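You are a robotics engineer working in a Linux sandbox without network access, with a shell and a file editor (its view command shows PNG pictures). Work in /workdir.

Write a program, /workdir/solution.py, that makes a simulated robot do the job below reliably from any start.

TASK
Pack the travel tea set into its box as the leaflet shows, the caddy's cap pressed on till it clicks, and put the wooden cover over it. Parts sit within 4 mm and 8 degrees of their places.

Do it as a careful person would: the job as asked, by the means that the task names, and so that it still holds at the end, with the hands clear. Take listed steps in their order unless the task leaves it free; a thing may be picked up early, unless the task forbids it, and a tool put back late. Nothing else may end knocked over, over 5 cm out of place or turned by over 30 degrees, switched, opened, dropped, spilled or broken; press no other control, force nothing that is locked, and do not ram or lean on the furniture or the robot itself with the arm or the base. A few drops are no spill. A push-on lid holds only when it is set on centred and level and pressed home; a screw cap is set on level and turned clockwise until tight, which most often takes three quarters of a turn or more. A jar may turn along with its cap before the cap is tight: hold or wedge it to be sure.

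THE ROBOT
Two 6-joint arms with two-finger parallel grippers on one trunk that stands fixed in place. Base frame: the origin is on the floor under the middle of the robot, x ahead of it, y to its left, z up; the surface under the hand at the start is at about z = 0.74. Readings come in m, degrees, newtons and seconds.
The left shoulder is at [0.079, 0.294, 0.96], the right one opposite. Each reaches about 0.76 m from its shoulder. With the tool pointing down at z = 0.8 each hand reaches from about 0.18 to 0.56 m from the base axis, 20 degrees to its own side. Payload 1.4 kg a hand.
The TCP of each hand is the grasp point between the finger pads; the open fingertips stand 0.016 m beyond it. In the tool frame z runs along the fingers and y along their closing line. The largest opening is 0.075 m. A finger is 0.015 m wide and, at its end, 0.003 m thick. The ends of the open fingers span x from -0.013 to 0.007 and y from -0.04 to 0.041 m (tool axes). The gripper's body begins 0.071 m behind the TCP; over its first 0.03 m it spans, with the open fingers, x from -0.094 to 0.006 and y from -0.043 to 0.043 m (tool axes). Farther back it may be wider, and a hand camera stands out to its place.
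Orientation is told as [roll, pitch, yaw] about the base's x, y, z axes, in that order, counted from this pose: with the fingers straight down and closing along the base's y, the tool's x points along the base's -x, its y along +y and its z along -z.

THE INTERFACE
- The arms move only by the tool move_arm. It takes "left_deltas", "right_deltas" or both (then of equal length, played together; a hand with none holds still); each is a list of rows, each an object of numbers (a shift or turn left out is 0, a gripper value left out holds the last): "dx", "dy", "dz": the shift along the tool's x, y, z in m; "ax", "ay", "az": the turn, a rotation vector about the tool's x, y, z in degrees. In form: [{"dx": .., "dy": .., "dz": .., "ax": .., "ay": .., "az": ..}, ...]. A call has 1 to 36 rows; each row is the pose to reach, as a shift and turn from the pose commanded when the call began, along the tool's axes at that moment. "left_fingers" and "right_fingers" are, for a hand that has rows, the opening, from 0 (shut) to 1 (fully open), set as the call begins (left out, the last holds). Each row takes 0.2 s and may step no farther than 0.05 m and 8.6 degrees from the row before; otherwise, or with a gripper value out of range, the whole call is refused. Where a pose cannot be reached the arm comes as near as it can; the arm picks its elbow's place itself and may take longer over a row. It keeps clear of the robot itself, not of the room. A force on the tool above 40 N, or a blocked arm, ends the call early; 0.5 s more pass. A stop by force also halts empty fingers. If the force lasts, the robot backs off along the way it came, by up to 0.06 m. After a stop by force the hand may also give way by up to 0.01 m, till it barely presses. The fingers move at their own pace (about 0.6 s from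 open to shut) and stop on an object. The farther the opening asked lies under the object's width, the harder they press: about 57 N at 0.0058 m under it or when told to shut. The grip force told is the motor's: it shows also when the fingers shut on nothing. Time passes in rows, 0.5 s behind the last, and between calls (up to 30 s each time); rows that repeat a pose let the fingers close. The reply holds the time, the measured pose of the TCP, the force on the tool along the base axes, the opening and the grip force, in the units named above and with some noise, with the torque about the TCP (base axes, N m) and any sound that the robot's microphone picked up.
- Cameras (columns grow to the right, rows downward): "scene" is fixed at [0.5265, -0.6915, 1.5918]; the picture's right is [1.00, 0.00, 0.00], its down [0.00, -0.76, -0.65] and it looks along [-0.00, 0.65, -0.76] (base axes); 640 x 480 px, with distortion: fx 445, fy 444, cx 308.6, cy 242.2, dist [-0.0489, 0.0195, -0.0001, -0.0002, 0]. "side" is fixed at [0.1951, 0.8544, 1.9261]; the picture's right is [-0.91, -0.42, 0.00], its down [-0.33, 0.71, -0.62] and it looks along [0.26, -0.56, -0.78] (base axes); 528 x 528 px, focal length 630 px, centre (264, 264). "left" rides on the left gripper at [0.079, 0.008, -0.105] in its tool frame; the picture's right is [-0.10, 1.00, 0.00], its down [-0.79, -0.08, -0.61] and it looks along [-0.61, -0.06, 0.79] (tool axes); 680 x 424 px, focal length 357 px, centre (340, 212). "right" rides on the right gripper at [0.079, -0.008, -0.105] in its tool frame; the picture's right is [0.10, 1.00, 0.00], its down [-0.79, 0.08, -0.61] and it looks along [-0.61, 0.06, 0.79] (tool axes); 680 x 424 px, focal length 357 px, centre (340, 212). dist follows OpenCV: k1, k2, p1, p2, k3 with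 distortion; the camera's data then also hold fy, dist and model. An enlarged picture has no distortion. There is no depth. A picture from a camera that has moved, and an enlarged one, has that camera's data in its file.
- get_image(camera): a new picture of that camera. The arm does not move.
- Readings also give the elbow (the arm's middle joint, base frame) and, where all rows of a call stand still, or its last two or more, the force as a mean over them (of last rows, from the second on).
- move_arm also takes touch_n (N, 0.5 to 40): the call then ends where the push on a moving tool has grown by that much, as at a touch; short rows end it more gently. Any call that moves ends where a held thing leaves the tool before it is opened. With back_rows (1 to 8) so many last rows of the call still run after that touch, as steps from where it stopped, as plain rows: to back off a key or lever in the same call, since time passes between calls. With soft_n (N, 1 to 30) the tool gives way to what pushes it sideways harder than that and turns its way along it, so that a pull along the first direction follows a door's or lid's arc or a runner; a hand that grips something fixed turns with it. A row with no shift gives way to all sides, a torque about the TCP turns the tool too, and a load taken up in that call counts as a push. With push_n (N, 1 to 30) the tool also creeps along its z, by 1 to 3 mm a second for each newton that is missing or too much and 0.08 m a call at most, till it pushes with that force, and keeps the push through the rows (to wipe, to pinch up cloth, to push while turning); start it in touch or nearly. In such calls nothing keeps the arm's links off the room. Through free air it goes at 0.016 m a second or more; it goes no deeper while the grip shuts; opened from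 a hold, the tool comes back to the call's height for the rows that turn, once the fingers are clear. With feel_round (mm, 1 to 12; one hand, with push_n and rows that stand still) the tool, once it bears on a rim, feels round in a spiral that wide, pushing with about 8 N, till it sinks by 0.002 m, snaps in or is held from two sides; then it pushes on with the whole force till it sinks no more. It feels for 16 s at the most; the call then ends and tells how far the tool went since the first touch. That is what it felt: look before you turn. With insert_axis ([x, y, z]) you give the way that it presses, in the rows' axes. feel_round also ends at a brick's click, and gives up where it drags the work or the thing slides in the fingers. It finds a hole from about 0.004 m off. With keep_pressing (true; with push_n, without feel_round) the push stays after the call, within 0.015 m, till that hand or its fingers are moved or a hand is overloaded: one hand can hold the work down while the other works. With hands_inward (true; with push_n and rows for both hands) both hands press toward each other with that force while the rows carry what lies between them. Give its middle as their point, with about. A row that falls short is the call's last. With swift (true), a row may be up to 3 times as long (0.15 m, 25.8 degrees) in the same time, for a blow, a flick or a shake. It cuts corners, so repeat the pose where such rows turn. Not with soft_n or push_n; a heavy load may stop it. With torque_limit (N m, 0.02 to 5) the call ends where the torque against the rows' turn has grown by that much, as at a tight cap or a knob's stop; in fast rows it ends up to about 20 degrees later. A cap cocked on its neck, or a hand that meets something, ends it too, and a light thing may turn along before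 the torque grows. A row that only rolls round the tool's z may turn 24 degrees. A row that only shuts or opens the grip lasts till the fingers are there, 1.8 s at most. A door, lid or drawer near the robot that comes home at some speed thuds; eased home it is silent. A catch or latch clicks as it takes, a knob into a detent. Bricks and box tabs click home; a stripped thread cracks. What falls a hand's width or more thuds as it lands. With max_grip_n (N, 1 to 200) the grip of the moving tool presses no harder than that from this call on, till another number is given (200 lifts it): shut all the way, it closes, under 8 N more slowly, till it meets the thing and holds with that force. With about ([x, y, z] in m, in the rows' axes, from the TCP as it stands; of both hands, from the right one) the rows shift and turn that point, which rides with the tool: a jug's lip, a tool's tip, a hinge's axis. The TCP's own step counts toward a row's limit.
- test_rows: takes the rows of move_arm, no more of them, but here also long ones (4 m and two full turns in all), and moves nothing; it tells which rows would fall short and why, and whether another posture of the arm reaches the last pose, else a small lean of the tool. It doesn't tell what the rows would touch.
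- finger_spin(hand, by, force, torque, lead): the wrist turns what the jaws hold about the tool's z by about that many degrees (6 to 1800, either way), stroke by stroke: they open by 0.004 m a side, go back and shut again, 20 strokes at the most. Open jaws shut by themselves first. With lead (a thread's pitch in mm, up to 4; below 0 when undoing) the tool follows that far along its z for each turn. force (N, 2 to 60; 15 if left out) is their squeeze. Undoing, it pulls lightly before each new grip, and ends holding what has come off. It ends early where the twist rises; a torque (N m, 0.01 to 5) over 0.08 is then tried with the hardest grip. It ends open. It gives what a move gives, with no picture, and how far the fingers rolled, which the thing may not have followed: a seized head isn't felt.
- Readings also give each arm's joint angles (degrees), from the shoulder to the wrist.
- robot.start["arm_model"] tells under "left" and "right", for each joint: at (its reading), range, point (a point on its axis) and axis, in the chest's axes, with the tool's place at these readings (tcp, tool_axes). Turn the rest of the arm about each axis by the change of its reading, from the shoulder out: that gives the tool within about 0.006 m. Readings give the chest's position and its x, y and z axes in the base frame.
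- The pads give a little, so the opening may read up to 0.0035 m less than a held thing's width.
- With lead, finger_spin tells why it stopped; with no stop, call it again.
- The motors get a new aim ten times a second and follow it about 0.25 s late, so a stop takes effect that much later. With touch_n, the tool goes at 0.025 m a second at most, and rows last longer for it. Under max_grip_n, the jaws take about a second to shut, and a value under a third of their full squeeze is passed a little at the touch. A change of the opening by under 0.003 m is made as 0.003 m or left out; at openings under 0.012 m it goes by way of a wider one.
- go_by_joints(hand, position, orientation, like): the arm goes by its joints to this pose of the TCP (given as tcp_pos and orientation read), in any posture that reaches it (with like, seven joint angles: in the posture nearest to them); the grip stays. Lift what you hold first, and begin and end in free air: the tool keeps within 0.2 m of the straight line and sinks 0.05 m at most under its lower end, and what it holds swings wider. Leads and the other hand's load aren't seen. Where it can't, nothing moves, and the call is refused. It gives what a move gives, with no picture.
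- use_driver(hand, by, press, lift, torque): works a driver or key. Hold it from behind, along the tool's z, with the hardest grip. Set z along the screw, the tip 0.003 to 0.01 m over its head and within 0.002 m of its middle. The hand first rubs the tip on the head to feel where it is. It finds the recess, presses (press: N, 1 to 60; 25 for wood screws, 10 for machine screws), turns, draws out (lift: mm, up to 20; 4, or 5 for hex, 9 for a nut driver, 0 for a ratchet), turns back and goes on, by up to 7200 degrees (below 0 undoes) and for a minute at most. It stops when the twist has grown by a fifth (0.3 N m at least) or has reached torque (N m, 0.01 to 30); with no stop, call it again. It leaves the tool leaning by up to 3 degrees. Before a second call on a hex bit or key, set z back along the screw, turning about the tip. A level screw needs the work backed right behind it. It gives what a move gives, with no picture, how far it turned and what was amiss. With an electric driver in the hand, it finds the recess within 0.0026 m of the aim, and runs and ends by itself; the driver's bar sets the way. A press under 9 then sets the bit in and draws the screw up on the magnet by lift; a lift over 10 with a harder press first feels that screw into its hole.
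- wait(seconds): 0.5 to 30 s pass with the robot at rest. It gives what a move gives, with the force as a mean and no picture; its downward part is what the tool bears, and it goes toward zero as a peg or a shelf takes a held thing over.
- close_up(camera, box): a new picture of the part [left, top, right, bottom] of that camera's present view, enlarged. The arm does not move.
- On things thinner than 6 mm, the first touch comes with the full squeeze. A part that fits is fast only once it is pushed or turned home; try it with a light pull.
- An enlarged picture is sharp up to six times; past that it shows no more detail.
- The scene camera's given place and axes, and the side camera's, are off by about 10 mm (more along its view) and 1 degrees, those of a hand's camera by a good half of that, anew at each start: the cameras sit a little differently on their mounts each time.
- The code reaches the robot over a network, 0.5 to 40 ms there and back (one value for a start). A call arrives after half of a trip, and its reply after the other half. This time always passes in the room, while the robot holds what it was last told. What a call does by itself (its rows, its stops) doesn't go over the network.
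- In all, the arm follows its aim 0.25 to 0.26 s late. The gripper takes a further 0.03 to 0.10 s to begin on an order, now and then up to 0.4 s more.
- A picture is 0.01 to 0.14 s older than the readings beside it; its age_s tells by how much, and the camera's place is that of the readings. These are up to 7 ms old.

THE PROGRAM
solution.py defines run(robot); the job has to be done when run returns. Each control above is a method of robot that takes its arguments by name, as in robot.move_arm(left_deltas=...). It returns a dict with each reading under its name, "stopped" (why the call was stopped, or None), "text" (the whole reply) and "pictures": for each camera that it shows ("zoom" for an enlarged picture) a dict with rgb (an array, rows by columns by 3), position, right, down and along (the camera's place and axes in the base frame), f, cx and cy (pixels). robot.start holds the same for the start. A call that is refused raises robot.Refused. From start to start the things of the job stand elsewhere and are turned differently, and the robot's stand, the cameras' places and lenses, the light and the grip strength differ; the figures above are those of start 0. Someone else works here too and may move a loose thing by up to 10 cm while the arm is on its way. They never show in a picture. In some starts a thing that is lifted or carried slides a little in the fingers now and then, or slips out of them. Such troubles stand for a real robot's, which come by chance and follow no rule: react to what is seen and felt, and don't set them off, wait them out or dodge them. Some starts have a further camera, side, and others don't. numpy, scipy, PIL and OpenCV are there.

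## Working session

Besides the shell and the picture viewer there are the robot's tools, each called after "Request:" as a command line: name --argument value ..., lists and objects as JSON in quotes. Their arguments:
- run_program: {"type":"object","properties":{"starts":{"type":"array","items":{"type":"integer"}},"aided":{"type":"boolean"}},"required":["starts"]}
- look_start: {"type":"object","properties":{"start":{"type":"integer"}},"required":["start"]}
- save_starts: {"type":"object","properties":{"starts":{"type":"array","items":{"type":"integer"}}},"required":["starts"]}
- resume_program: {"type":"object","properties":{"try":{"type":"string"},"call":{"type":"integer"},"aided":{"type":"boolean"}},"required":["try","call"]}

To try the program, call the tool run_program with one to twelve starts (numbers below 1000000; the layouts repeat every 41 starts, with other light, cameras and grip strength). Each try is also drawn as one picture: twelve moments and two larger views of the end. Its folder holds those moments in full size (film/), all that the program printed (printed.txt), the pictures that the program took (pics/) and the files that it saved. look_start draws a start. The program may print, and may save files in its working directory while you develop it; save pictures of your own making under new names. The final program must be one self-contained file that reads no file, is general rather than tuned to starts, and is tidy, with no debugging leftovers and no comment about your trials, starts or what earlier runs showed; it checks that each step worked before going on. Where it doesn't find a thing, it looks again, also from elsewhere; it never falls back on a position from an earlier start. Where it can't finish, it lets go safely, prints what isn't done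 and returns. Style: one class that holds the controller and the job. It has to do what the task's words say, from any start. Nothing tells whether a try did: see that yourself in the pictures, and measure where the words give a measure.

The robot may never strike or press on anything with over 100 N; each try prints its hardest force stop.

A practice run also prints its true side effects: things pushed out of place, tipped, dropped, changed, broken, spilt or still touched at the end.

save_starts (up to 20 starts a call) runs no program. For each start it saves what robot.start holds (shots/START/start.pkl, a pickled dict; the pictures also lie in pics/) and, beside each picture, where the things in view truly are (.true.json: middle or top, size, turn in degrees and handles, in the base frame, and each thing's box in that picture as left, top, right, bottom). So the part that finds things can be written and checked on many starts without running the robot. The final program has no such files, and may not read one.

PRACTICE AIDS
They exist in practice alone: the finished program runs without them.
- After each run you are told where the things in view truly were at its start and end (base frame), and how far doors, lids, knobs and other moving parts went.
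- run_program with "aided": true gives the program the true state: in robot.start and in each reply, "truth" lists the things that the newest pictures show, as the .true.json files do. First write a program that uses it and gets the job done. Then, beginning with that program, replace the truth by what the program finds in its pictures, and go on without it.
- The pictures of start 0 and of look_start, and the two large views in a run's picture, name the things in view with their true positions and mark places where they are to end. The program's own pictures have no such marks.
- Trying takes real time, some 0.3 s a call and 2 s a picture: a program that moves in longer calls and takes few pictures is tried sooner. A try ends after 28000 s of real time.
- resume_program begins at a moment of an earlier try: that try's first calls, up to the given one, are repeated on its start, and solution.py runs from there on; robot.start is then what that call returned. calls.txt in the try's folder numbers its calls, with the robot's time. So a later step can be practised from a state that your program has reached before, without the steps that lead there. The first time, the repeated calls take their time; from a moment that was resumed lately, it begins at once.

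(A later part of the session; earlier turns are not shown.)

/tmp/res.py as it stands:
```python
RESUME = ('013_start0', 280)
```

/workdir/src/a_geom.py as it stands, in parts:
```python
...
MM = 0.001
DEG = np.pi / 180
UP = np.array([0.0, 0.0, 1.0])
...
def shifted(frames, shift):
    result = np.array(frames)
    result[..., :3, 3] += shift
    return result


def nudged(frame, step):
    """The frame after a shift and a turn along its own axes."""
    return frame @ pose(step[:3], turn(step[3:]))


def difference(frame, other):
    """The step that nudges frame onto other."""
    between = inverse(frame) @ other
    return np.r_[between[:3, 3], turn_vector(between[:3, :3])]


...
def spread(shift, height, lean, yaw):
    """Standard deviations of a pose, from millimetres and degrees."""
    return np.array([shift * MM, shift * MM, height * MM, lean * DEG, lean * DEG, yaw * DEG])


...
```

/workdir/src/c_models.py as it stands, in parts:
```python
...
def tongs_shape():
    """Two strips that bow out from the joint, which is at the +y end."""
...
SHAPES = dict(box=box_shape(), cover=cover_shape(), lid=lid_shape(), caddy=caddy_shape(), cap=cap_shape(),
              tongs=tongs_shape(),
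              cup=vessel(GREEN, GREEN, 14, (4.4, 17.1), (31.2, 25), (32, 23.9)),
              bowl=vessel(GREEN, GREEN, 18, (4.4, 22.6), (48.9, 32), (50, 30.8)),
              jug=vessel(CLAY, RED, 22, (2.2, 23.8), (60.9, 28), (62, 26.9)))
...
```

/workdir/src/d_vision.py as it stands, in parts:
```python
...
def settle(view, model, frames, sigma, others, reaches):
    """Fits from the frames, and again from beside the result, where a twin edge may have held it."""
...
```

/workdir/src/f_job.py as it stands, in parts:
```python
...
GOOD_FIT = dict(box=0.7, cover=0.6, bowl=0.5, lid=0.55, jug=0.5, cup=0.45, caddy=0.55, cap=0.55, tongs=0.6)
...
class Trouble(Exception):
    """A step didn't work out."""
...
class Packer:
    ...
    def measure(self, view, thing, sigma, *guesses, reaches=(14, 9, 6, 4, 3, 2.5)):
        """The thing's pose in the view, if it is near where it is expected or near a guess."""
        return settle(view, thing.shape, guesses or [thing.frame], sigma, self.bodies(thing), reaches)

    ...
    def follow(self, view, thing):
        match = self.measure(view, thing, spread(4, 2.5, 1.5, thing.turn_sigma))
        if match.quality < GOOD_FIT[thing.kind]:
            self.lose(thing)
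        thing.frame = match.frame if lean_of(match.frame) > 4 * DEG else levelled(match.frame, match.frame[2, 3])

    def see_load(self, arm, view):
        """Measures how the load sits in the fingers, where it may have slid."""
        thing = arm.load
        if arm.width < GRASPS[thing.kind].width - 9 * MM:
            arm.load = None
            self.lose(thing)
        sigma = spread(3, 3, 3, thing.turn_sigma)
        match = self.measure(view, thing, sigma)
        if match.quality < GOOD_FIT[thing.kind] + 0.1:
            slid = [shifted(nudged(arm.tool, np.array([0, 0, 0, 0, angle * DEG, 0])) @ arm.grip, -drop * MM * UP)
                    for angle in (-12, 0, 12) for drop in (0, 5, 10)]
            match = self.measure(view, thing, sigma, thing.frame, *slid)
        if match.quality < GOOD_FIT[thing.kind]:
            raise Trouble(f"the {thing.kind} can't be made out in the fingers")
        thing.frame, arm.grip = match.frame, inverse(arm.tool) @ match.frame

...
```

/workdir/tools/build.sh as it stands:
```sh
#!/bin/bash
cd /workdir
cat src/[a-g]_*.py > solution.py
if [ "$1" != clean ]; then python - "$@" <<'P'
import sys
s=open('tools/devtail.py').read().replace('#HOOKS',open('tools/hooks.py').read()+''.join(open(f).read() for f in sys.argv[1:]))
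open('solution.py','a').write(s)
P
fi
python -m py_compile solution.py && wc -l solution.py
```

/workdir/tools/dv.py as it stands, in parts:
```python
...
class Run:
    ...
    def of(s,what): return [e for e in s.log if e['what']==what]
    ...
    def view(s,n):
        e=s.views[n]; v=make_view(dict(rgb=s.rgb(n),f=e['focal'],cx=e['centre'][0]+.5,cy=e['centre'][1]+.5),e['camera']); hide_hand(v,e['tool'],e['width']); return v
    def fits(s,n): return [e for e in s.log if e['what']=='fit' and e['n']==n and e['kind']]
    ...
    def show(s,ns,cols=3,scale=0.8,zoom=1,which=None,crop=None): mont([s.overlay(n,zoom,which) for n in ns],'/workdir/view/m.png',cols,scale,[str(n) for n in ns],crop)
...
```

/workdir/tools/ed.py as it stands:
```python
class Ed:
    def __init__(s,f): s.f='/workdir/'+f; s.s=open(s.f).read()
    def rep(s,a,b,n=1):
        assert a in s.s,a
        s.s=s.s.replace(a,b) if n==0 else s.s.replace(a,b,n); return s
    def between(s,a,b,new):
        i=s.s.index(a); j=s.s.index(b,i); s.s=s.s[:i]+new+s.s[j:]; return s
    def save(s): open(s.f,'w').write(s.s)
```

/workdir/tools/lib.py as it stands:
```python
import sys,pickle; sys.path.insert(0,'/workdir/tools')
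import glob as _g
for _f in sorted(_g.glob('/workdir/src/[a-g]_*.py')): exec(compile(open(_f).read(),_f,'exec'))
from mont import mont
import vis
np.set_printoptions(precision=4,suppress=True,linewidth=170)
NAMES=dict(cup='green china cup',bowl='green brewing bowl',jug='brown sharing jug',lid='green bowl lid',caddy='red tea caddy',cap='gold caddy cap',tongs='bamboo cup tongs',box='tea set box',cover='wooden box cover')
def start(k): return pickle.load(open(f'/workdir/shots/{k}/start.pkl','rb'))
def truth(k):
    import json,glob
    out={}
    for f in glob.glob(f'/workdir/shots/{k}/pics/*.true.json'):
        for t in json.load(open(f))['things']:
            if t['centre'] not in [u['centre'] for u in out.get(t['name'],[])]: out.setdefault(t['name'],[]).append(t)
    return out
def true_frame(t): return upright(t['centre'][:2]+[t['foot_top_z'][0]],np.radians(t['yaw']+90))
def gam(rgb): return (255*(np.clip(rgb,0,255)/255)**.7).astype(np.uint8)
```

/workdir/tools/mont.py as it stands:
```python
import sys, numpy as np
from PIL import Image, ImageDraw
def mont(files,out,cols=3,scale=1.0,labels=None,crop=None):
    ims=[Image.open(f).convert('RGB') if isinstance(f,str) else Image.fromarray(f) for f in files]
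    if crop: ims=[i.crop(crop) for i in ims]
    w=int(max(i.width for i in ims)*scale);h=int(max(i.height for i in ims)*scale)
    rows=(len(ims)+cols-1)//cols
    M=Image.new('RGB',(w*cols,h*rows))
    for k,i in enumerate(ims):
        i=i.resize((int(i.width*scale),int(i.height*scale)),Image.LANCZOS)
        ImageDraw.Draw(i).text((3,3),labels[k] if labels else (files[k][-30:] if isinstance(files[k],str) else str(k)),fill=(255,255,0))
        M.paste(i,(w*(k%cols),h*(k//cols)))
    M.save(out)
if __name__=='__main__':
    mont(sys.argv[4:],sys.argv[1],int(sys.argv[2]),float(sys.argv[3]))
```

View /workdir/view/m.png

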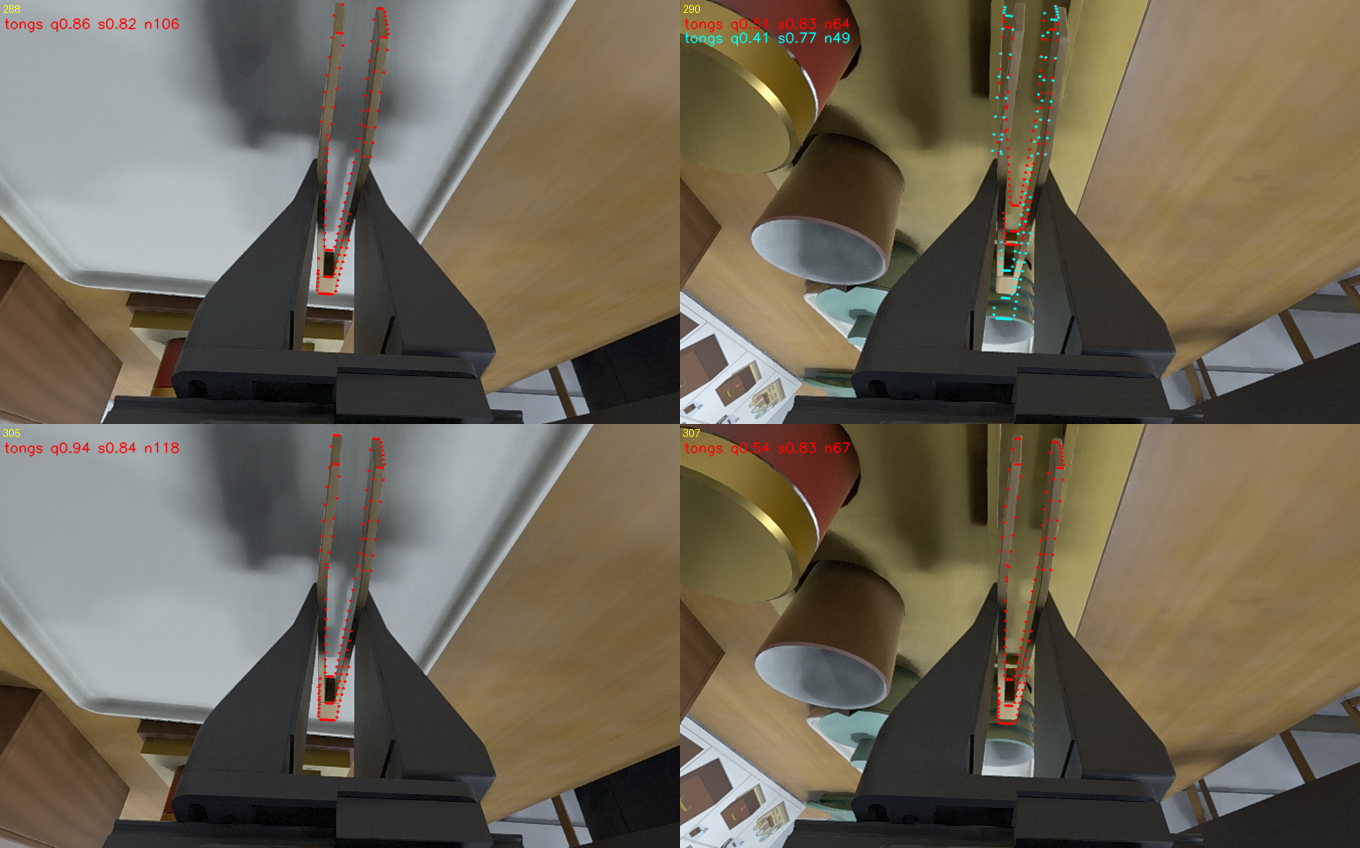

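```bash
cd /workdir/tools; python - <<'E'
from dv import *
import lib
R=Run('018_start0')
Rs=[Run('012_start0'),Run('012_start2')]
for paint in [(0,-0.6,0.8),(0,-1,0),(0,-1,0.2),(0,-1.5,0),(0,0,0)]:
    lib.BAMBOO=paint; model=lib.tongs_shape(); print(paint)
    for n in (282,284,288,290,307,324,341,358):
        e=R.views[n]; f=[f for f in R.fits(n) if f['kind']=='tongs'][0]; v=R.view(n); others=[(SHAPES[a],b) for a,b in f['others'] if a]
        out=[]
        for d in ((0,0,0),(2,-3,2),(-2,3,-2),(0,0,0,10)):
            s=np.zeros(6); s[:len(d)]=d
            m=settle(v,model,[nudged(f['start'],s*U)],f['sigma'],others,f['reaches'])
            out.append(f"{(difference(f['start'],m.frame)/U).round(1)} q{m.quality:.2f}")
        print(n,*out,sep=' | ')
E
```

```text
(0, -0.6, 0.8)
282 | [-0.3  0.4 -0.9 -0.7 -0.9 -0.2] q0.88 | [-0.2 -0.8  0.4 -0.8 -0.8 -0.2] q0.87 | [-0.4  2.1 -2.6 -0.6 -0.7 -0.3] q0.86 | [ -0.3 -10.1  -0.4  10.   -0.6  -0.8] q0.84
284 | [ 0.3  1.8 -0.3 -0.5 -1.   0.4] q0.91 | [ 0.3  1.7 -0.1 -0.5 -0.9  0.4] q0.90 | [ 0.3  2.  -0.5 -0.3 -1.1  0.4] q0.90 | [ 0.8  0.8  3.1  9.4 -1.2 -0.8] q0.69
288 | [-0.1  0.5 -0.2 -0.  -0.5  0.1] q0.86 | [-0.2 -1.8 -0.4  1.3 -0.3 -0. ] q0.82 | [-0.1  0.7 -0.4  0.1 -0.4  0.1] q0.84 | [ 0.4 -2.7  2.6 11.8 -0.5 -1.3] q0.75
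290 | [ 0.1  0.7  0.3  1.  -0.3 -0.2] q0.48 | [ 2.6 -1.  -0.1  1.7 -0.1 -0.4] q0.50 | [-3.5  2.1 -1.5  0.5  2.4 -0. ] q0.43 | [ 1.3 -1.6  3.4  9.4  0.9  0.5] q0.51
307 | [ 0.   2.2 -1.1  2.  -0.4 -0.3] q0.54 | [ 2.2 -2.6  1.8  1.3  2.3 -0.2] q0.55 | [-3.4  2.9 -2.6  3.5  1.6 -0.3] q0.44 | [ 0.8 -2.9  4.2  7.6  2.1  1. ] q0.42
324 | [-0.1  1.  -1.   0.3 -0.3  0.1] q0.56 | [-0.2 -0.5 -1.   1.1  8.7 -0. ] q0.50 | [-1.6  3.1 -3.1  1.4  1.5 -1.6] q0.34 | [ 1.1 -2.5  4.7  7.6  3.2  0.2] q0.51
341 | [ 0.3 -0.4  1.4 -0.1 -0.7  0.1] q0.49 | [ 0.9 -5.   4.8 -0.4  7.   0.6] q0.54 | [-1.9  4.2 -3.3  3.6  1.7 -2. ] q0.34 | [-0.2  1.3 -0.8 11.2  4.2 -0. ] q0.40
358 | [ 0.2 -1.1  0.8  0.7 -0.4 -0.1] q0.52 | [ 2.5 -2.   0.3  3.4  0.3 -0.5] q0.54 | [-3.2  5.9 -4.5  4.8  0.4 -0.2] q0.39 | [ 0.5 -1.8  3.2  9.   2.1  0.4] q0.44
(0, -1, 0)
282 | [-0.3  0.4 -0.9 -0.8 -0.8 -0.2] q0.88 | [-0.3 -0.5  0.1 -0.9 -0.8 -0.2] q0.88 | [-0.4  2.3 -2.7 -0.7 -0.7 -0.3] q0.88 | [-0.4 -9.6 -0.7  9.8 -0.9 -1. ] q0.82
284 | [ 0.2  1.8 -0.3 -0.4 -0.9  0.4] q0.91 | [ 0.2  1.6 -0.1 -0.6 -0.8  0.4] q0.90 | [ 0.2  2.  -0.5 -0.4 -0.9  0.4] q0.90 | [ 0.3  0.4  0.5  8.3 -0.9 -0.3] q0.73
288 | [-0.1  0.5 -0.2 -0.  -0.5  0.1] q0.86 | [-0.2 -1.8 -0.4  1.3 -0.3 -0. ] q0.82 | [-0.1  0.6 -0.4  0.  -0.5  0.1] q0.85 | [ 0.5 -3.1  2.8 11.7 -0.5 -1.4] q0.75
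290 | [ 0.1 -0.5  0.2 -0.  -0.4  0. ] q0.71 | [ 0.  -0.7  0.   0.2  8.7 -0.1] q0.54 | [ 0.1 -0.3 -0.   0.1 -0.4  0. ] q0.69 | [ 0.4 -0.   1.8 10.5 -0.2 -1.6] q0.59
307 | [-0.   0.2 -0.9  0.3 -0.6 -0.1] q0.80 | [-0.  -4.2  2.1 -0.3  9.1 -0.5] q0.59 | [-0.   0.3 -1.   0.4 -0.6 -0.1] q0.79 | [ 0.2 -0.4  1.9  8.8 -1.5 -0.6] q0.58
324 | [-0.1  0.1 -0.5  0.2 -0.2  0.1] q0.79 | [-0.1 -2.1 -0.4  1.2  0.  -0.1] q0.75 | [-0.1  0.1 -0.6  0.3 -0.2  0.1] q0.79 | [ 0.5 -1.6  2.2  8.2 -0.1 -1.2] q0.62
341 | [ 0.2 -0.7  0.7 -0.8 -0.5  0.2] q0.81 | [ 0.2 -0.8  0.9 -0.8 -0.5  0.2] q0.81 | [ 0.2 -0.6  0.7 -0.7 -0.5  0.2] q0.81 | [ 0.9 -1.7  4.6  6.9 -0.2 -1.1] q0.61
358 | [ 0.  -0.4 -0.4 -0.2 -0.3  0. ] q0.72 | [ 0.  -5.6  2.1 -0.1  9.  -0.4] q0.59 | [-0.  -0.3 -0.5 -0.1 -0.4  0. ] q0.70 | [ 0.5  0.   2.1  9.2 -0.2 -1.3] q0.63
(0, -1, 0.2)
282 | [-0.3  0.5 -1.  -0.8 -0.8 -0.2] q0.88 | [-0.2 -0.9  0.4 -0.8 -0.8 -0.2] q0.88 | [-0.5  2.4 -2.7 -0.8 -0.6 -0.3] q0.88 | [-0.4 -9.9 -0.6 10.1 -0.7 -0.8] q0.82
284 | [ 0.2  1.9 -0.3 -0.4 -0.9  0.4] q0.92 | [ 0.2  1.7 -0.1 -0.6 -0.9  0.4] q0.90 | [ 0.2  2.  -0.5 -0.4 -0.9  0.4] q0.91 | [ 0.8  0.8  3.2  9.1 -1.2 -0.8] q0.70
288 | [-0.1  0.5 -0.2 -0.  -0.5  0.1] q0.85 | [-0.2 -1.8 -0.4  1.3 -0.3 -0. ] q0.82 | [-0.1  0.7 -0.4  0.1 -0.5  0.1] q0.85 | [ 0.4 -2.3  2.3 12.  -0.4 -1.4] q0.75
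290 | [ 0.1 -1.2  0.1  0.4 -0.3 -0. ] q0.58 | [ 0.3 -2.8  1.4 -0.1  8.9  0.2] q0.57 | [-0.1  1.2 -1.4  0.7 -0.3 -0.1] q0.55 | [ 0.4 -0.8  2.3 10.3  1.6 -1. ] q0.54
307 | [ 0.   0.3 -1.   0.4 -0.6 -0. ] q0.62 | [ 0.2 -3.6  1.4  0.   8.6 -0.1] q0.53 | [-0.   0.4 -1.1  0.5 -0.6 -0. ] q0.61 | [-0.1 -1.1  0.5 10.6  2.4 -0.4] q0.49
324 | [-0.1  0.1 -0.5  0.2 -0.3  0.1] q0.69 | [-0.4  1.5 -2.8  2.2  9.1 -0.2] q0.58 | [-0.1  0.1 -0.5  0.2 -0.3  0.1] q0.69 | [ 0.1 -0.1  0.1  9.7  3.3  0.4] q0.43
341 | [ 0.2 -0.2  0.7 -0.9 -0.5  0.3] q0.66 | [ 0.1 -2.   0.7  0.1  8.2  0.1] q0.55 | [ 0.2 -0.1  0.6 -0.9 -0.5  0.3] q0.66 | [-0.1 -0.6  2.6 10.   4.1 -0. ] q0.46
358 | [-0.   0.3 -0.8 -0.1 -0.5  0.1] q0.59 | [ 0.3 -3.2  1.  -0.1  7.5 -0.2] q0.50 | [-0.  -0.3 -0.5 -0.1 -0.3  0. ] q0.55 | [ 0.4 -0.9  2.1  9.7  0.4 -1.2] q0.53
(0, -1.5, 0)
282 | [-0.3  0.5 -1.  -0.8 -0.9 -0.2] q0.88 | [-0.2 -0.8  0.4 -0.8 -0.8 -0.2] q0.87 | [-0.4  2.3 -2.7 -0.7 -0.8 -0.3] q0.89 | [ -0.3 -10.   -0.4   9.9  -0.5  -0.7] q0.85
284 | [ 0.2  1.9 -0.3 -0.4 -0.9  0.4] q0.90 | [ 0.3  1.7 -0.1 -0.5 -0.9  0.4] q0.90 | [ 0.3  2.  -0.5 -0.3 -1.1  0.4] q0.90 | [ 0.3  0.4  0.3  8.5 -0.9 -0.3] q0.74
288 | [-0.1  0.5 -0.2 -0.  -0.5  0.1] q0.85 | [-0.2 -1.8 -0.4  1.3 -0.3 -0. ] q0.82 | [-0.1  0.6 -0.3  0.  -0.4  0.1] q0.85 | [ 0.4 -2.2  2.3 11.9 -0.5 -1.4] q0.75
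290 | [ 0.1 -0.4  0.   0.1 -0.4  0. ] q0.77 | [ 1.2 -1.4  2.  -1.4  2.5 -1.1] q0.52 | [ 0.1 -0.3 -0.1  0.2 -0.4  0. ] q0.77 | [ 0.6 -0.3  2.8  9.5 -0.3 -1.4] q0.69
307 | [-0.   0.2 -0.9  0.4 -0.6 -0.1] q0.83 | [-0.1 -4.   1.9 -0.2  9.2 -0.5] q0.64 | [-0.   0.3 -1.   0.4 -0.6 -0.1] q0.84 | [ 0.2 -0.3  2.4  9.4 -1.7 -0.5] q0.60
324 | [-0.1  0.1 -0.5  0.2 -0.2  0.1] q0.84 | [-0.1 -2.2 -0.9  1.7  0.  -0.1] q0.79 | [-0.1  0.1 -0.5  0.3 -0.3  0.1] q0.83 | [ 0.7 -0.8  3.2  8.3 -0.1 -1.3] q0.68
341 | [ 0.2 -0.7  0.8 -0.8 -0.5  0.2] q0.84 | [ 0.2 -0.8  0.9 -0.9 -0.5  0.2] q0.82 | [ 0.2 -0.6  0.7 -0.7 -0.5  0.2] q0.85 | [ 0.9 -1.7  4.5  7.  -0.2 -1.1] q0.66
358 | [ 0.1 -1.1 -0.3  0.  -0.5  0.1] q0.76 | [-0.  -5.5  2.   0.   9.1 -0.5] q0.62 | [-0.  -0.3 -0.5 -0.1 -0.3  0. ] q0.78 | [ 0.6 -1.4  2.8  9.2 -0.1 -1.2] q0.66
(0, 0, 0)
282 | [-0.3  0.4 -0.9 -0.8 -0.8 -0.2] q0.91 | [ 1.8 -0.4 -0.2 -0.8 -0.6  0.5] q0.68 | [-0.5  2.1 -2.5 -0.7 -0.4 -0.3] q0.91 | [-0.3 -9.7 -0.6  9.7 -0.4 -0.7] q0.87
284 | [ 0.3  1.9 -0.3 -0.4 -1.1  0.4] q0.92 | [ 0.3  1.7 -0.1 -0.5 -0.9  0.4] q0.92 | [ 0.2  2.1 -0.5 -0.3 -1.1  0.3] q0.93 | [ 0.8  0.9  3.1  9.1 -1.2 -0.8] q0.71
288 | [-0.1  0.5 -0.2 -0.  -0.5  0.1] q0.86 | [-0.1  0.7 -0.7  0.5  9.4  0.2] q0.69 | [-0.1  0.7 -0.4  0.1 -0.4  0.1] q0.85 | [-0.  -3.5  0.1  7.7 -0.3 -0.7] q0.82
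290 | [ 0.  -0.3 -0.   0.1 -0.2 -0. ] q0.88 | [ 0.8 -2.2  3.4 -2.2  1.5  1.4] q0.64 | [-0.2  2.4 -1.9  0.6 -0.3 -0.2] q0.87 | [ 0.4  0.1  1.7 10.5 -0.2 -1.5] q0.80
307 | [-0.   0.3 -1.   0.4 -0.5 -0.1] q0.89 | [ 0.7 -8.   5.3 -1.8  1.8  0.9] q0.74 | [-2.1 -0.1 -0.5  0.1  1.7  1.6] q0.76 | [-0.   0.5 -0.1 10.5 -0.6 -1. ] q0.73
324 | [-0.1  0.  -0.4  0.2 -0.2  0.1] q0.97 | [ 0.6 -7.1  4.4 -1.2  1.1  0.6] q0.76 | [-0.1  0.1 -0.5  0.2 -0.2  0.1] q0.97 | [ 0.6 -1.2  2.8  8.9 -0.  -1.3] q0.78
341 | [ 0.2 -0.7  0.8 -0.8 -0.5  0.2] q0.95 | [ 0.1 -1.8  0.6  0.1  8.6  0.1] q0.70 | [ 0.2 -0.6  0.7 -0.7 -0.5  0.2] q0.95 | [ 0.8 -0.6  3.9  8.5  0.1 -1.3] q0.71
358 | [-0.  -0.3 -0.5 -0.1 -0.2  0. ] q0.92 | [ 0.1 -5.5  2.  -0.1  8.6 -0.4] q0.70 | [-0.3  1.8 -2.7  1.1 -0.  -0.3] q0.88 | [ 0.4 -0.4  1.5 10.1  0.  -1.3] q0.79
```

```bash
cd /workdir; PYTHONPATH=tools python - <<'E'
from ed import Ed
Ed('src/b_shapebits.py').rep('(0, -0.6, 0.8)','(0, -1.5, 0)').save()
e=Ed('src/f_job.py')
e.between('''        sigma = spread(3, 3, 3, thing.turn_sigma)
        match = self.measure(view, thing, sigma)
        if match.quality < GOOD_FIT[thing.kind] + 0.1:''','''        if match.quality < GOOD_FIT[thing.kind]:
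            raise Trouble(f"the {thing.kind} can't be made out''','''        sigma = spread(3, 3, 3, thing.turn_sigma) * ([0.2, 0.7, 0.7, 1, 0.25, 0.25] if thing.kind == "tongs" else 1)
        match = self.measure(view, thing, sigma)
        if match.quality < 0.8:
            slid = [shifted(nudged(arm.tool, np.array([0, 0, 0, 0, angle * DEG, 0])) @ arm.grip, -drop * MM * UP)
                    for angle in range(-15, 16, 5) for drop in (0, 4, 8)]
            other = self.measure(view, thing, sigma, *slid)
            match = other if other.quality > match.quality + 0.08 else match
''').save()
E
tools/build.sh /tmp/res.py
```

```text
1482 solution.py
```

Request:
resume_program --try "013_start0" --call 280 --aided true

```text
start 0: the program crashed; ended at 706 s after 88 calls; force stops 0; side effects: set cover is still touched; picture: runs/019_start0/film.png
truly, at the start (base frame, m): tea set box middle [0.509, -0.011, 0.756], turned -88.0 degrees; green brewing bowl middle [0.556, -0.405, 0.769], turned 0.0 degrees; green bowl lid middle [0.552, 0.3, 0.758], turned 7.0 degrees; brown sharing jug middle [0.537, 0.391, 0.775], turned -83.0 degrees; green china cup middle [0.559, 0.209, 0.76], turned 7.0 degrees; green china cup middle [0.448, 0.379, 0.76], turned 7.0 degrees; green china cup middle [0.457, 0.289, 0.76], turned 7.0 degrees; green china cup middle [0.469, 0.2, 0.76], turned 7.0 degrees; red tea caddy middle [0.55, -0.223, 0.774], turned 0.0 degrees; bamboo cup tongs middle [0.465, -0.315, 0.752], turned -86.0 degrees; wooden box cover middle [0.757, -0.048, 0.801], turned -93.0 degrees; gold caddy cap middle [0.552, -0.31, 0.752], turned 0.0 degrees; cream tea tray middle [0.516, 0.296, 0.747], turned -83.0 degrees; cream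 tea tray middle [0.52, -0.315, 0.747], turned -90.0 degrees; striped towel middle [0.534, -0.581, 0.755], its own corners [[0.664, -0.546, 0.741], [0.413, -0.479, 0.741], [0.416, -0.686, 0.741], [0.668, -0.673, 0.744]], 34% lying open
truly, at the end (base frame, m): tea set box middle [0.509, -0.011, 0.756], turned -88.0 degrees; green brewing bowl middle [0.544, 0.069, 0.782], turned 61.0 degrees; green bowl lid middle [0.523, 0.069, 0.808], turned -13.0 degrees; brown sharing jug middle [0.547, -0.012, 0.79], turned -76.0 degrees; green china cup middle [0.463, 0.068, 0.778], turned -13.0 degrees; green china cup middle [0.463, 0.069, 0.798], turned -23.0 degrees; green china cup middle [0.463, 0.069, 0.788], turned -18.0 degrees; green china cup middle [0.463, 0.069, 0.768], turned 2.0 degrees; red tea caddy middle [0.542, -0.093, 0.784], turned 28.0 degrees; bamboo cup tongs middle [0.463, -0.05, 0.774], turned -88.0 degrees; wooden box cover middle [0.771, -0.045, 0.824], turned -92.0 degrees; gold caddy cap middle [0.516, -0.097, 0.796], turned 49.0 degrees; cream tea tray middle [0.516, 0.296, 0.747], turned -83.0 degrees; green t-shirt middle [0.573, 0.618, 0.746], its own corners (two of the hem, then the upper outer ends) [[0.731, 0.667, 0.749], [0.73, 0.574, 0.75], [0.628, 0.52, 0.75], [0.628, 0.717, 0.737]], the middle of its top edge [0.756, 0.621, 0.742], 27% lying open; cream tea tray middle [0.52, -0.315, 0.747], turned -90.0 degrees; leaflet middle [0.864, 0.357, 0.873], turned -92.0 degrees
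[280] step tongs
[288] picked tongs right tilt 14 w 14.4 calls 8 [-0.1 -4.3 -7.6 -7.5 -0.7 -0.2]
[296] placed calls 8
[299] inspect tongs [-0.9 -0.6 -0.6  0.6 -1.2 -0.1]
[299] step cover
Trying again, as the fingers don't get round the cover.
[317] step cover
Trying again, as the fingers don't get round the cover.
[335] step cover
Trying again, as the fingers don't get round the cover.
[353] step cover
[364] picked cover right tilt 70 w 11.2 calls 8 [ 4.8 -3.6  0.4 -0.6 -1.9 -0.9]
[365] placed calls 1
Trying again, as the right arm fell short.
real 321 cpu 30 sim 705.6 calls 368
Traceback (most recent call last):
  File "solution.py", line 1477, in run
    try: p.run()
         ~~~~~^^
  File "solution.py", line 1380, in run
    self.work()
    ~~~~~~~~~^^
  File "solution.py", line 1374, in work
    self.persist(self.advance, 5, self.recover)
    ~~~~~~~~~~~~^^^^^^^^^^^^^^^^^^^^^^^^^^^^^^^
  File "solution.py", line 1365, in persist
    remedy()
    ~~~~~~^^
  File "solution.py", line 1358, in recover
    self.free_hands()
    ~~~~~~~~~~~~~~~^^
  File "solution.py", line 1352, in free_hands
    self.put_back(arm)
    ~~~~~~~~~~~~~^^^^^
  File "solution.py", line 1258, in put_back
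    self.travel(arm, shifted(thing.home @ inverse(arm.grip), 0.012 * UP))
    ~~~~~~~~~~~^^^^^^^^^^^^^^^^^^^^^^^^^^^^^^^^^^^^^^^^^^^^^^^^^^^^^^^^^^
  File "solution.py", line 837, in travel
    self.drive(arm, self.route(arm, goal, max(arm.width, opening or 0)), opening)
    ~~~~~~~~~~^^^^^^^^^^^^^^^^^^^^^^^^^^^^^^^^^^^^^^^^^^^^^^^^^^^^^^^^^^^^^^^^^^^
  File "solution.py", line 1423, in drive
    try: return super().drive(arm, path, *a, **k)
                ~~~~~~~~~~~~~^^^^^^^^^^^^^^^^^^^^
  File "solution.py", line 800, in drive
    raise Trouble(f"the {arm.hand} arm fell short")
<run_path>.Trouble: the right arm fell short
```

View /workdir/runs/019_start0/film.png

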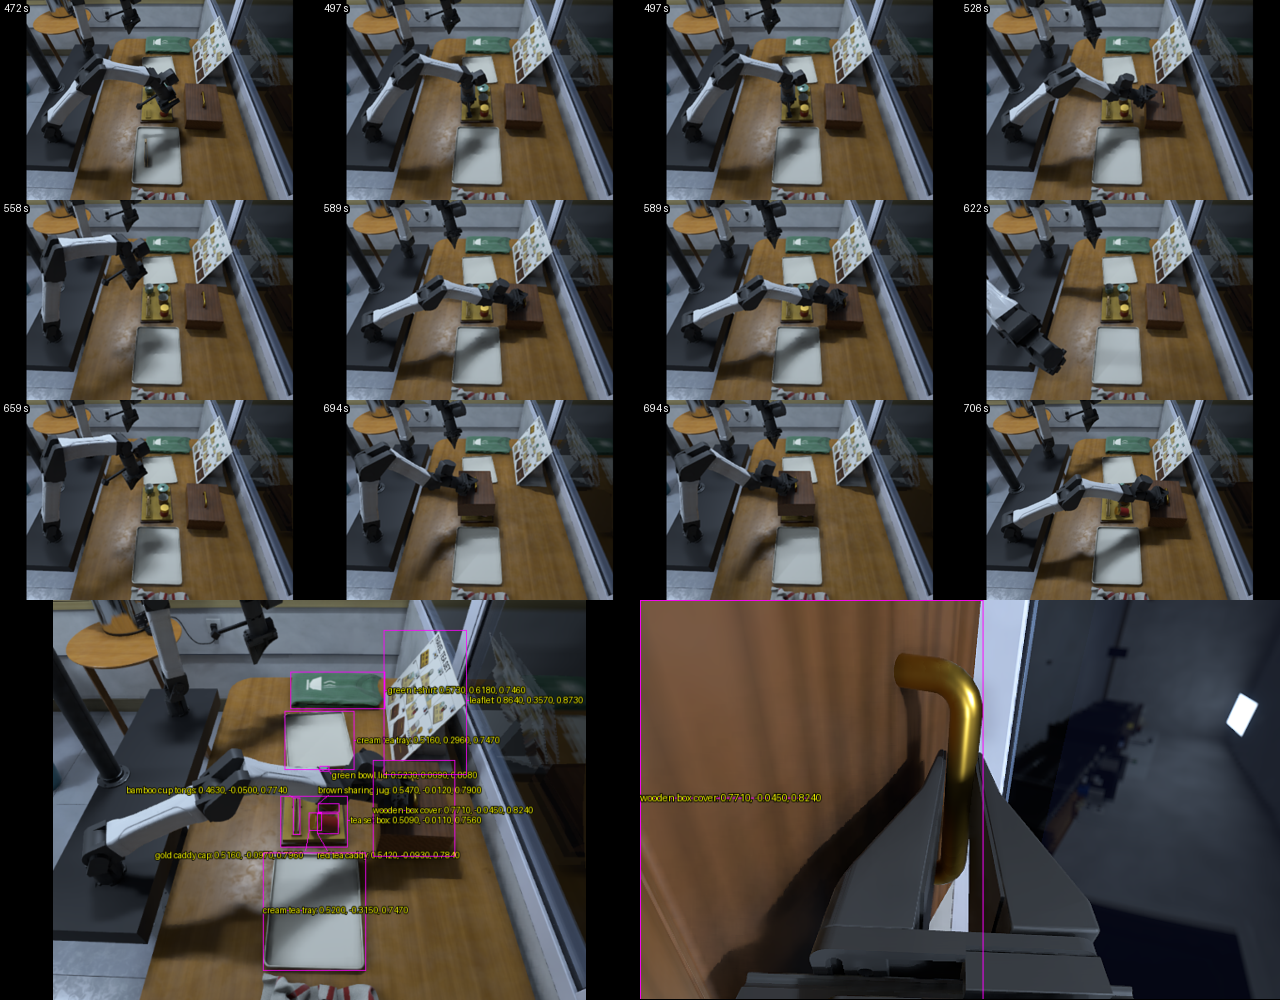

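```bash
cd /workdir/tools; python - <<'E'
from dv import *
R=Run('019_start0')
print(list(R.views))
for e in R.of('drive'):
    if e['n']>=299 and (e['n']<=317 or e['n']>352): print(e['n'],e['hand'],len(e['path']),'after',(e['after']/DEG).round(1),'lag',(e['lag']/DEG).round(1),'sag',(e['sag']/DEG).round(1),'miss',(e['miss']/MM).round(1))
R.show([288,290,302,304,306,308,310,312,364],3,0.8)
E
```

```text
[282, 284, 288, 290, 292, 294, 296, 299, 302, 304, 306, 309, 312, 317, 320, 322, 324, 327, 330, 335, 338, 340, 342, 345, 348, 353, 356, 358, 360, 364]
300 right 28 after [-33.8   0.9 107.4  62.9  89.1  -6.9] lag [-0.4  0.1 -0.3  0.2  0.2  0.3] sag [ 0.  -0.2 -0.   0.  -0.  -0. ] miss [ 0.3  0.5 -1.1]
301 left 21 after [ 11.7  -0.8 102.5  55.4  67.3 -45.8] lag [ 0.2  0.5 -0.6  0.4 -0.4 -0.4] sag [-0.  -0.4  0.  -0.3 -0.   0. ] miss [-0.1  0.1 -0.1]
303 right 27 after [ 24.8  61.7  74.8 -27.6 116.3  99. ] lag [ 0.3  0.8 -0.5 -0.   0.7  0.2] sag [-0.1 -0.3 -0.  -0.  -0.  -0. ] miss [ 0.5 -0.9  3.1]
305 right 7 after [ 24.1  68.4  64.6 -24.5 116.4  98.7] lag [-0.2  0.9 -0.5  0.4 -0.  -0.3] sag [ 0.  -0.1 -0.  -0.1  0.2 -0. ] miss [0.  0.2 2.6]
307 right 9 after [ 22.5  78.3  46.2 -16.4 114.7  98.3] lag [-0.2  0.9 -0.7  0.7 -0.1 -0.4] sag [-0.  -0.1 -0.1 -0.1  0.2 -0. ] miss [ 0.4 -0.1  3.4]
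308 right 7 after [ 23.9  69.1  64.3 -24.5 116.   98.8] lag [ 0.2 -1.4  0.8 -0.6  0.5  0.2] sag [-0.   0.  -0.1  0.1  0.2 -0.1] miss [ 0.6 -0.8 -6.2]
310 right 10 after [ 22.7  77.9  46.  -15.5 115.2  98.1] lag [-0.3  0.7 -0.3  0.1 -0.5 -0.3] sag [ 0.  -0.5  0.1 -0.   0.2 -0.1] miss [0.1 0.1 4.7]
311 right 7 after [ 24.1  68.4  64.2 -23.5 116.4  98.6] lag [ 0.2 -1.4  0.9 -0.8  0.4  0.2] sag [-0.  -0.2  0.1 -0.1  0.  -0.1] miss [ 0.3 -0.1 -4.4]
313 right 12 after [ 22.5  77.8  46.4 -15.9 113.6  97.8] lag [-0.3  0.9 -0.7  0.3 -0.5 -0.4] sag [-0.  -0.5  0.3 -0.2  0.  -0. ] miss [-0.8  1.2  4.3]
314 right 7 after [ 23.9  68.3  64.6 -24.1 114.9  98.4] lag [ 0.2 -1.2  0.6 -0.7  0.4  0.1] sag [-0.1 -0.1 -0.  -0.2 -0.  -0.1] miss [ 0.4 -0.9 -4.6]
315 left 21 after [-31.7   0.4 107.   59.5  86.2  -9.2] lag [-0.4  0.4 -0.4  0.1  0.3  0.2] sag [-0.  -0.3 -0.  -0.2 -0.  -0. ] miss [ 0.3 -1.2  0.4]
316 right 32 after [33.7 26.7 77.3 64.2 90.5  1.9] lag [ 0.3 -0.9  0.4  0.1  0.5 -0.4] sag [-0.  -0.3  0.1 -0.2  0.  -0.1] miss [2.3 1.2 0.1]
354 right 19 after [-33.8   0.8 107.5  62.9  89.2  -7. ] lag [-0.2  0.1 -0.3  0.3 -0.3 -0.2] sag [ 0.1 -0.4 -0.   0.1  0.1 -0.1] miss [-0.2  0.1 -0.7]
355 left 21 after [ 11.8  -0.6 102.3  55.6  67.2 -45.6] lag [ 0.2  0.7 -0.8  0.4 -0.4 -0.5] sag [-0.  -0.1 -0.2 -0.1 -0.1  0. ] miss [-0.7  0.5 -0.3]
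357 right 27 after [ 21.2  60.1  74.4 -24.6 104.1  98.3] lag [ 0.4  0.8 -0.4 -0.4  0.7  0.3] sag [ 0.  -0.4 -0.   0.   0.1 -0. ] miss [ 1.1 -1.   6.7]
359 right 7 after [ 20.6  68.6  61.6 -20.  103.3  98. ] lag [-0.2  0.9 -0.8  0.6 -0.3 -0.4] sag [ 0.1 -0.1  0.   0.   0.2  0. ] miss [-0.8  0.7  0.9]
361 right 10 after [ 19.8  80.8  38.6  -9.3 102.4  97.5] lag [-0.2  0.8 -0.4  0.3 -0.3 -0.3] sag [ 0.  -0.  -0.1  0.1  0.1 -0. ] miss [0.1 0.8 2.5]
363 right 6 after [ 19.7  79.6  39.9  -7.6 102.1  98.7] lag [ 0.  -1.9 -0.3  0.7  0.1 -0.8] sag [ 0.   0.  -0.1  0.   0.1 -0. ] miss [ -2.6  -0.8 -18.3]
365 right 21 after [ 35.9  23.  122.1 -27.  112.4 102.4] lag [0. 0. 0. 0. 0. 0.] sag [ 0.  -0.9 -0.3  0.2  0.1 -0.4] miss [ -7.3  -4.4 -22.9]
366 right 7 after [ 35.9  16.5 121.  -21.  112.6 102.4] lag [ 0.   0.7 -2.   1.2 -0.1 -0.3] sag [ 0.  -0.9 -0.3  0.2  0.1 -0.4] miss [-3.5 -3.2 13.1]
367 left 21 after [-31.9   0.5 106.9  59.5  86.   -9.4] lag [-0.1  0.5 -0.6  0.2  0.5  0.4] sag [-0.  -0.1 -0.3 -0.  -0.1 -0.1] miss [ 0.3 -0.3  0.3]
368 right 20 after [ 19.9  78.3  36.6  -2.5 102.  100.2] lag [0. 0. 0. 0. 0. 0.] sag [ 0.   1.  -1.4  0.5  0.1 -0.4] miss [ 5.8  3.8 15.2]Traceback (most recent call last):
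  File "<stdin>", line 6, in <module>
  File "/workdir/tools/dv.py", line 23, in show
    def show(s,ns,cols=3,scale=0.8,zoom=1,which=None,crop=None): mont([s.overlay(n,zoom,which) for n in ns],'/workdir/view/m.png',cols,scale,[str(n) for n in ns],crop)
                                                                       ~~~~~~~~~^^^^^^^^^^^^^^
  File "/workdir/tools/dv.py", line 15, in overlay
    v=s.view(n); im=cv2.resize(gam(s.rgb(n)),None,fx=scale,fy=scale,interpolation=cv2.INTER_CUBIC); best=[]
  File "/workdir/tools/dv.py", line 12, in view
    e=s.views[n]; v=make_view(dict(rgb=s.rgb(n),f=e['focal'],cx=e['centre'][0]+.5,cy=e['centre'][1]+.5),e['camera']); hide_hand(v,e['tool'],e['width']); return v
      ~~~~~~~^^^
KeyError: 308
```

```bash
cd /workdir/tools; ls ../runs/019_start0/film; python - <<'E'
from dv import *
R=Run('019_start0')
R.show([288,290,292,302,304,306,309,360,364],3,0.8)
fs=sorted(glob.glob(R.dir+'/film/*'))
mont([cv2.resize(np.array(Image.open(fs[i]).convert('RGB'))[100:400,100:500],None,fx=2,fy=2,interpolation=cv2.INTER_CUBIC) for i in (3,5,9,11)],'/workdir/view/m2.png',2,1,['']*4,None)
E
```

```text
00_472s.png
01_497s.png
02_497s.png
03_528s.png
04_558s.png
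05_589s.png
06_589s.png
07_622s.png
08_659s.png
09_694s.png
10_694s.png
11_706s.png
```

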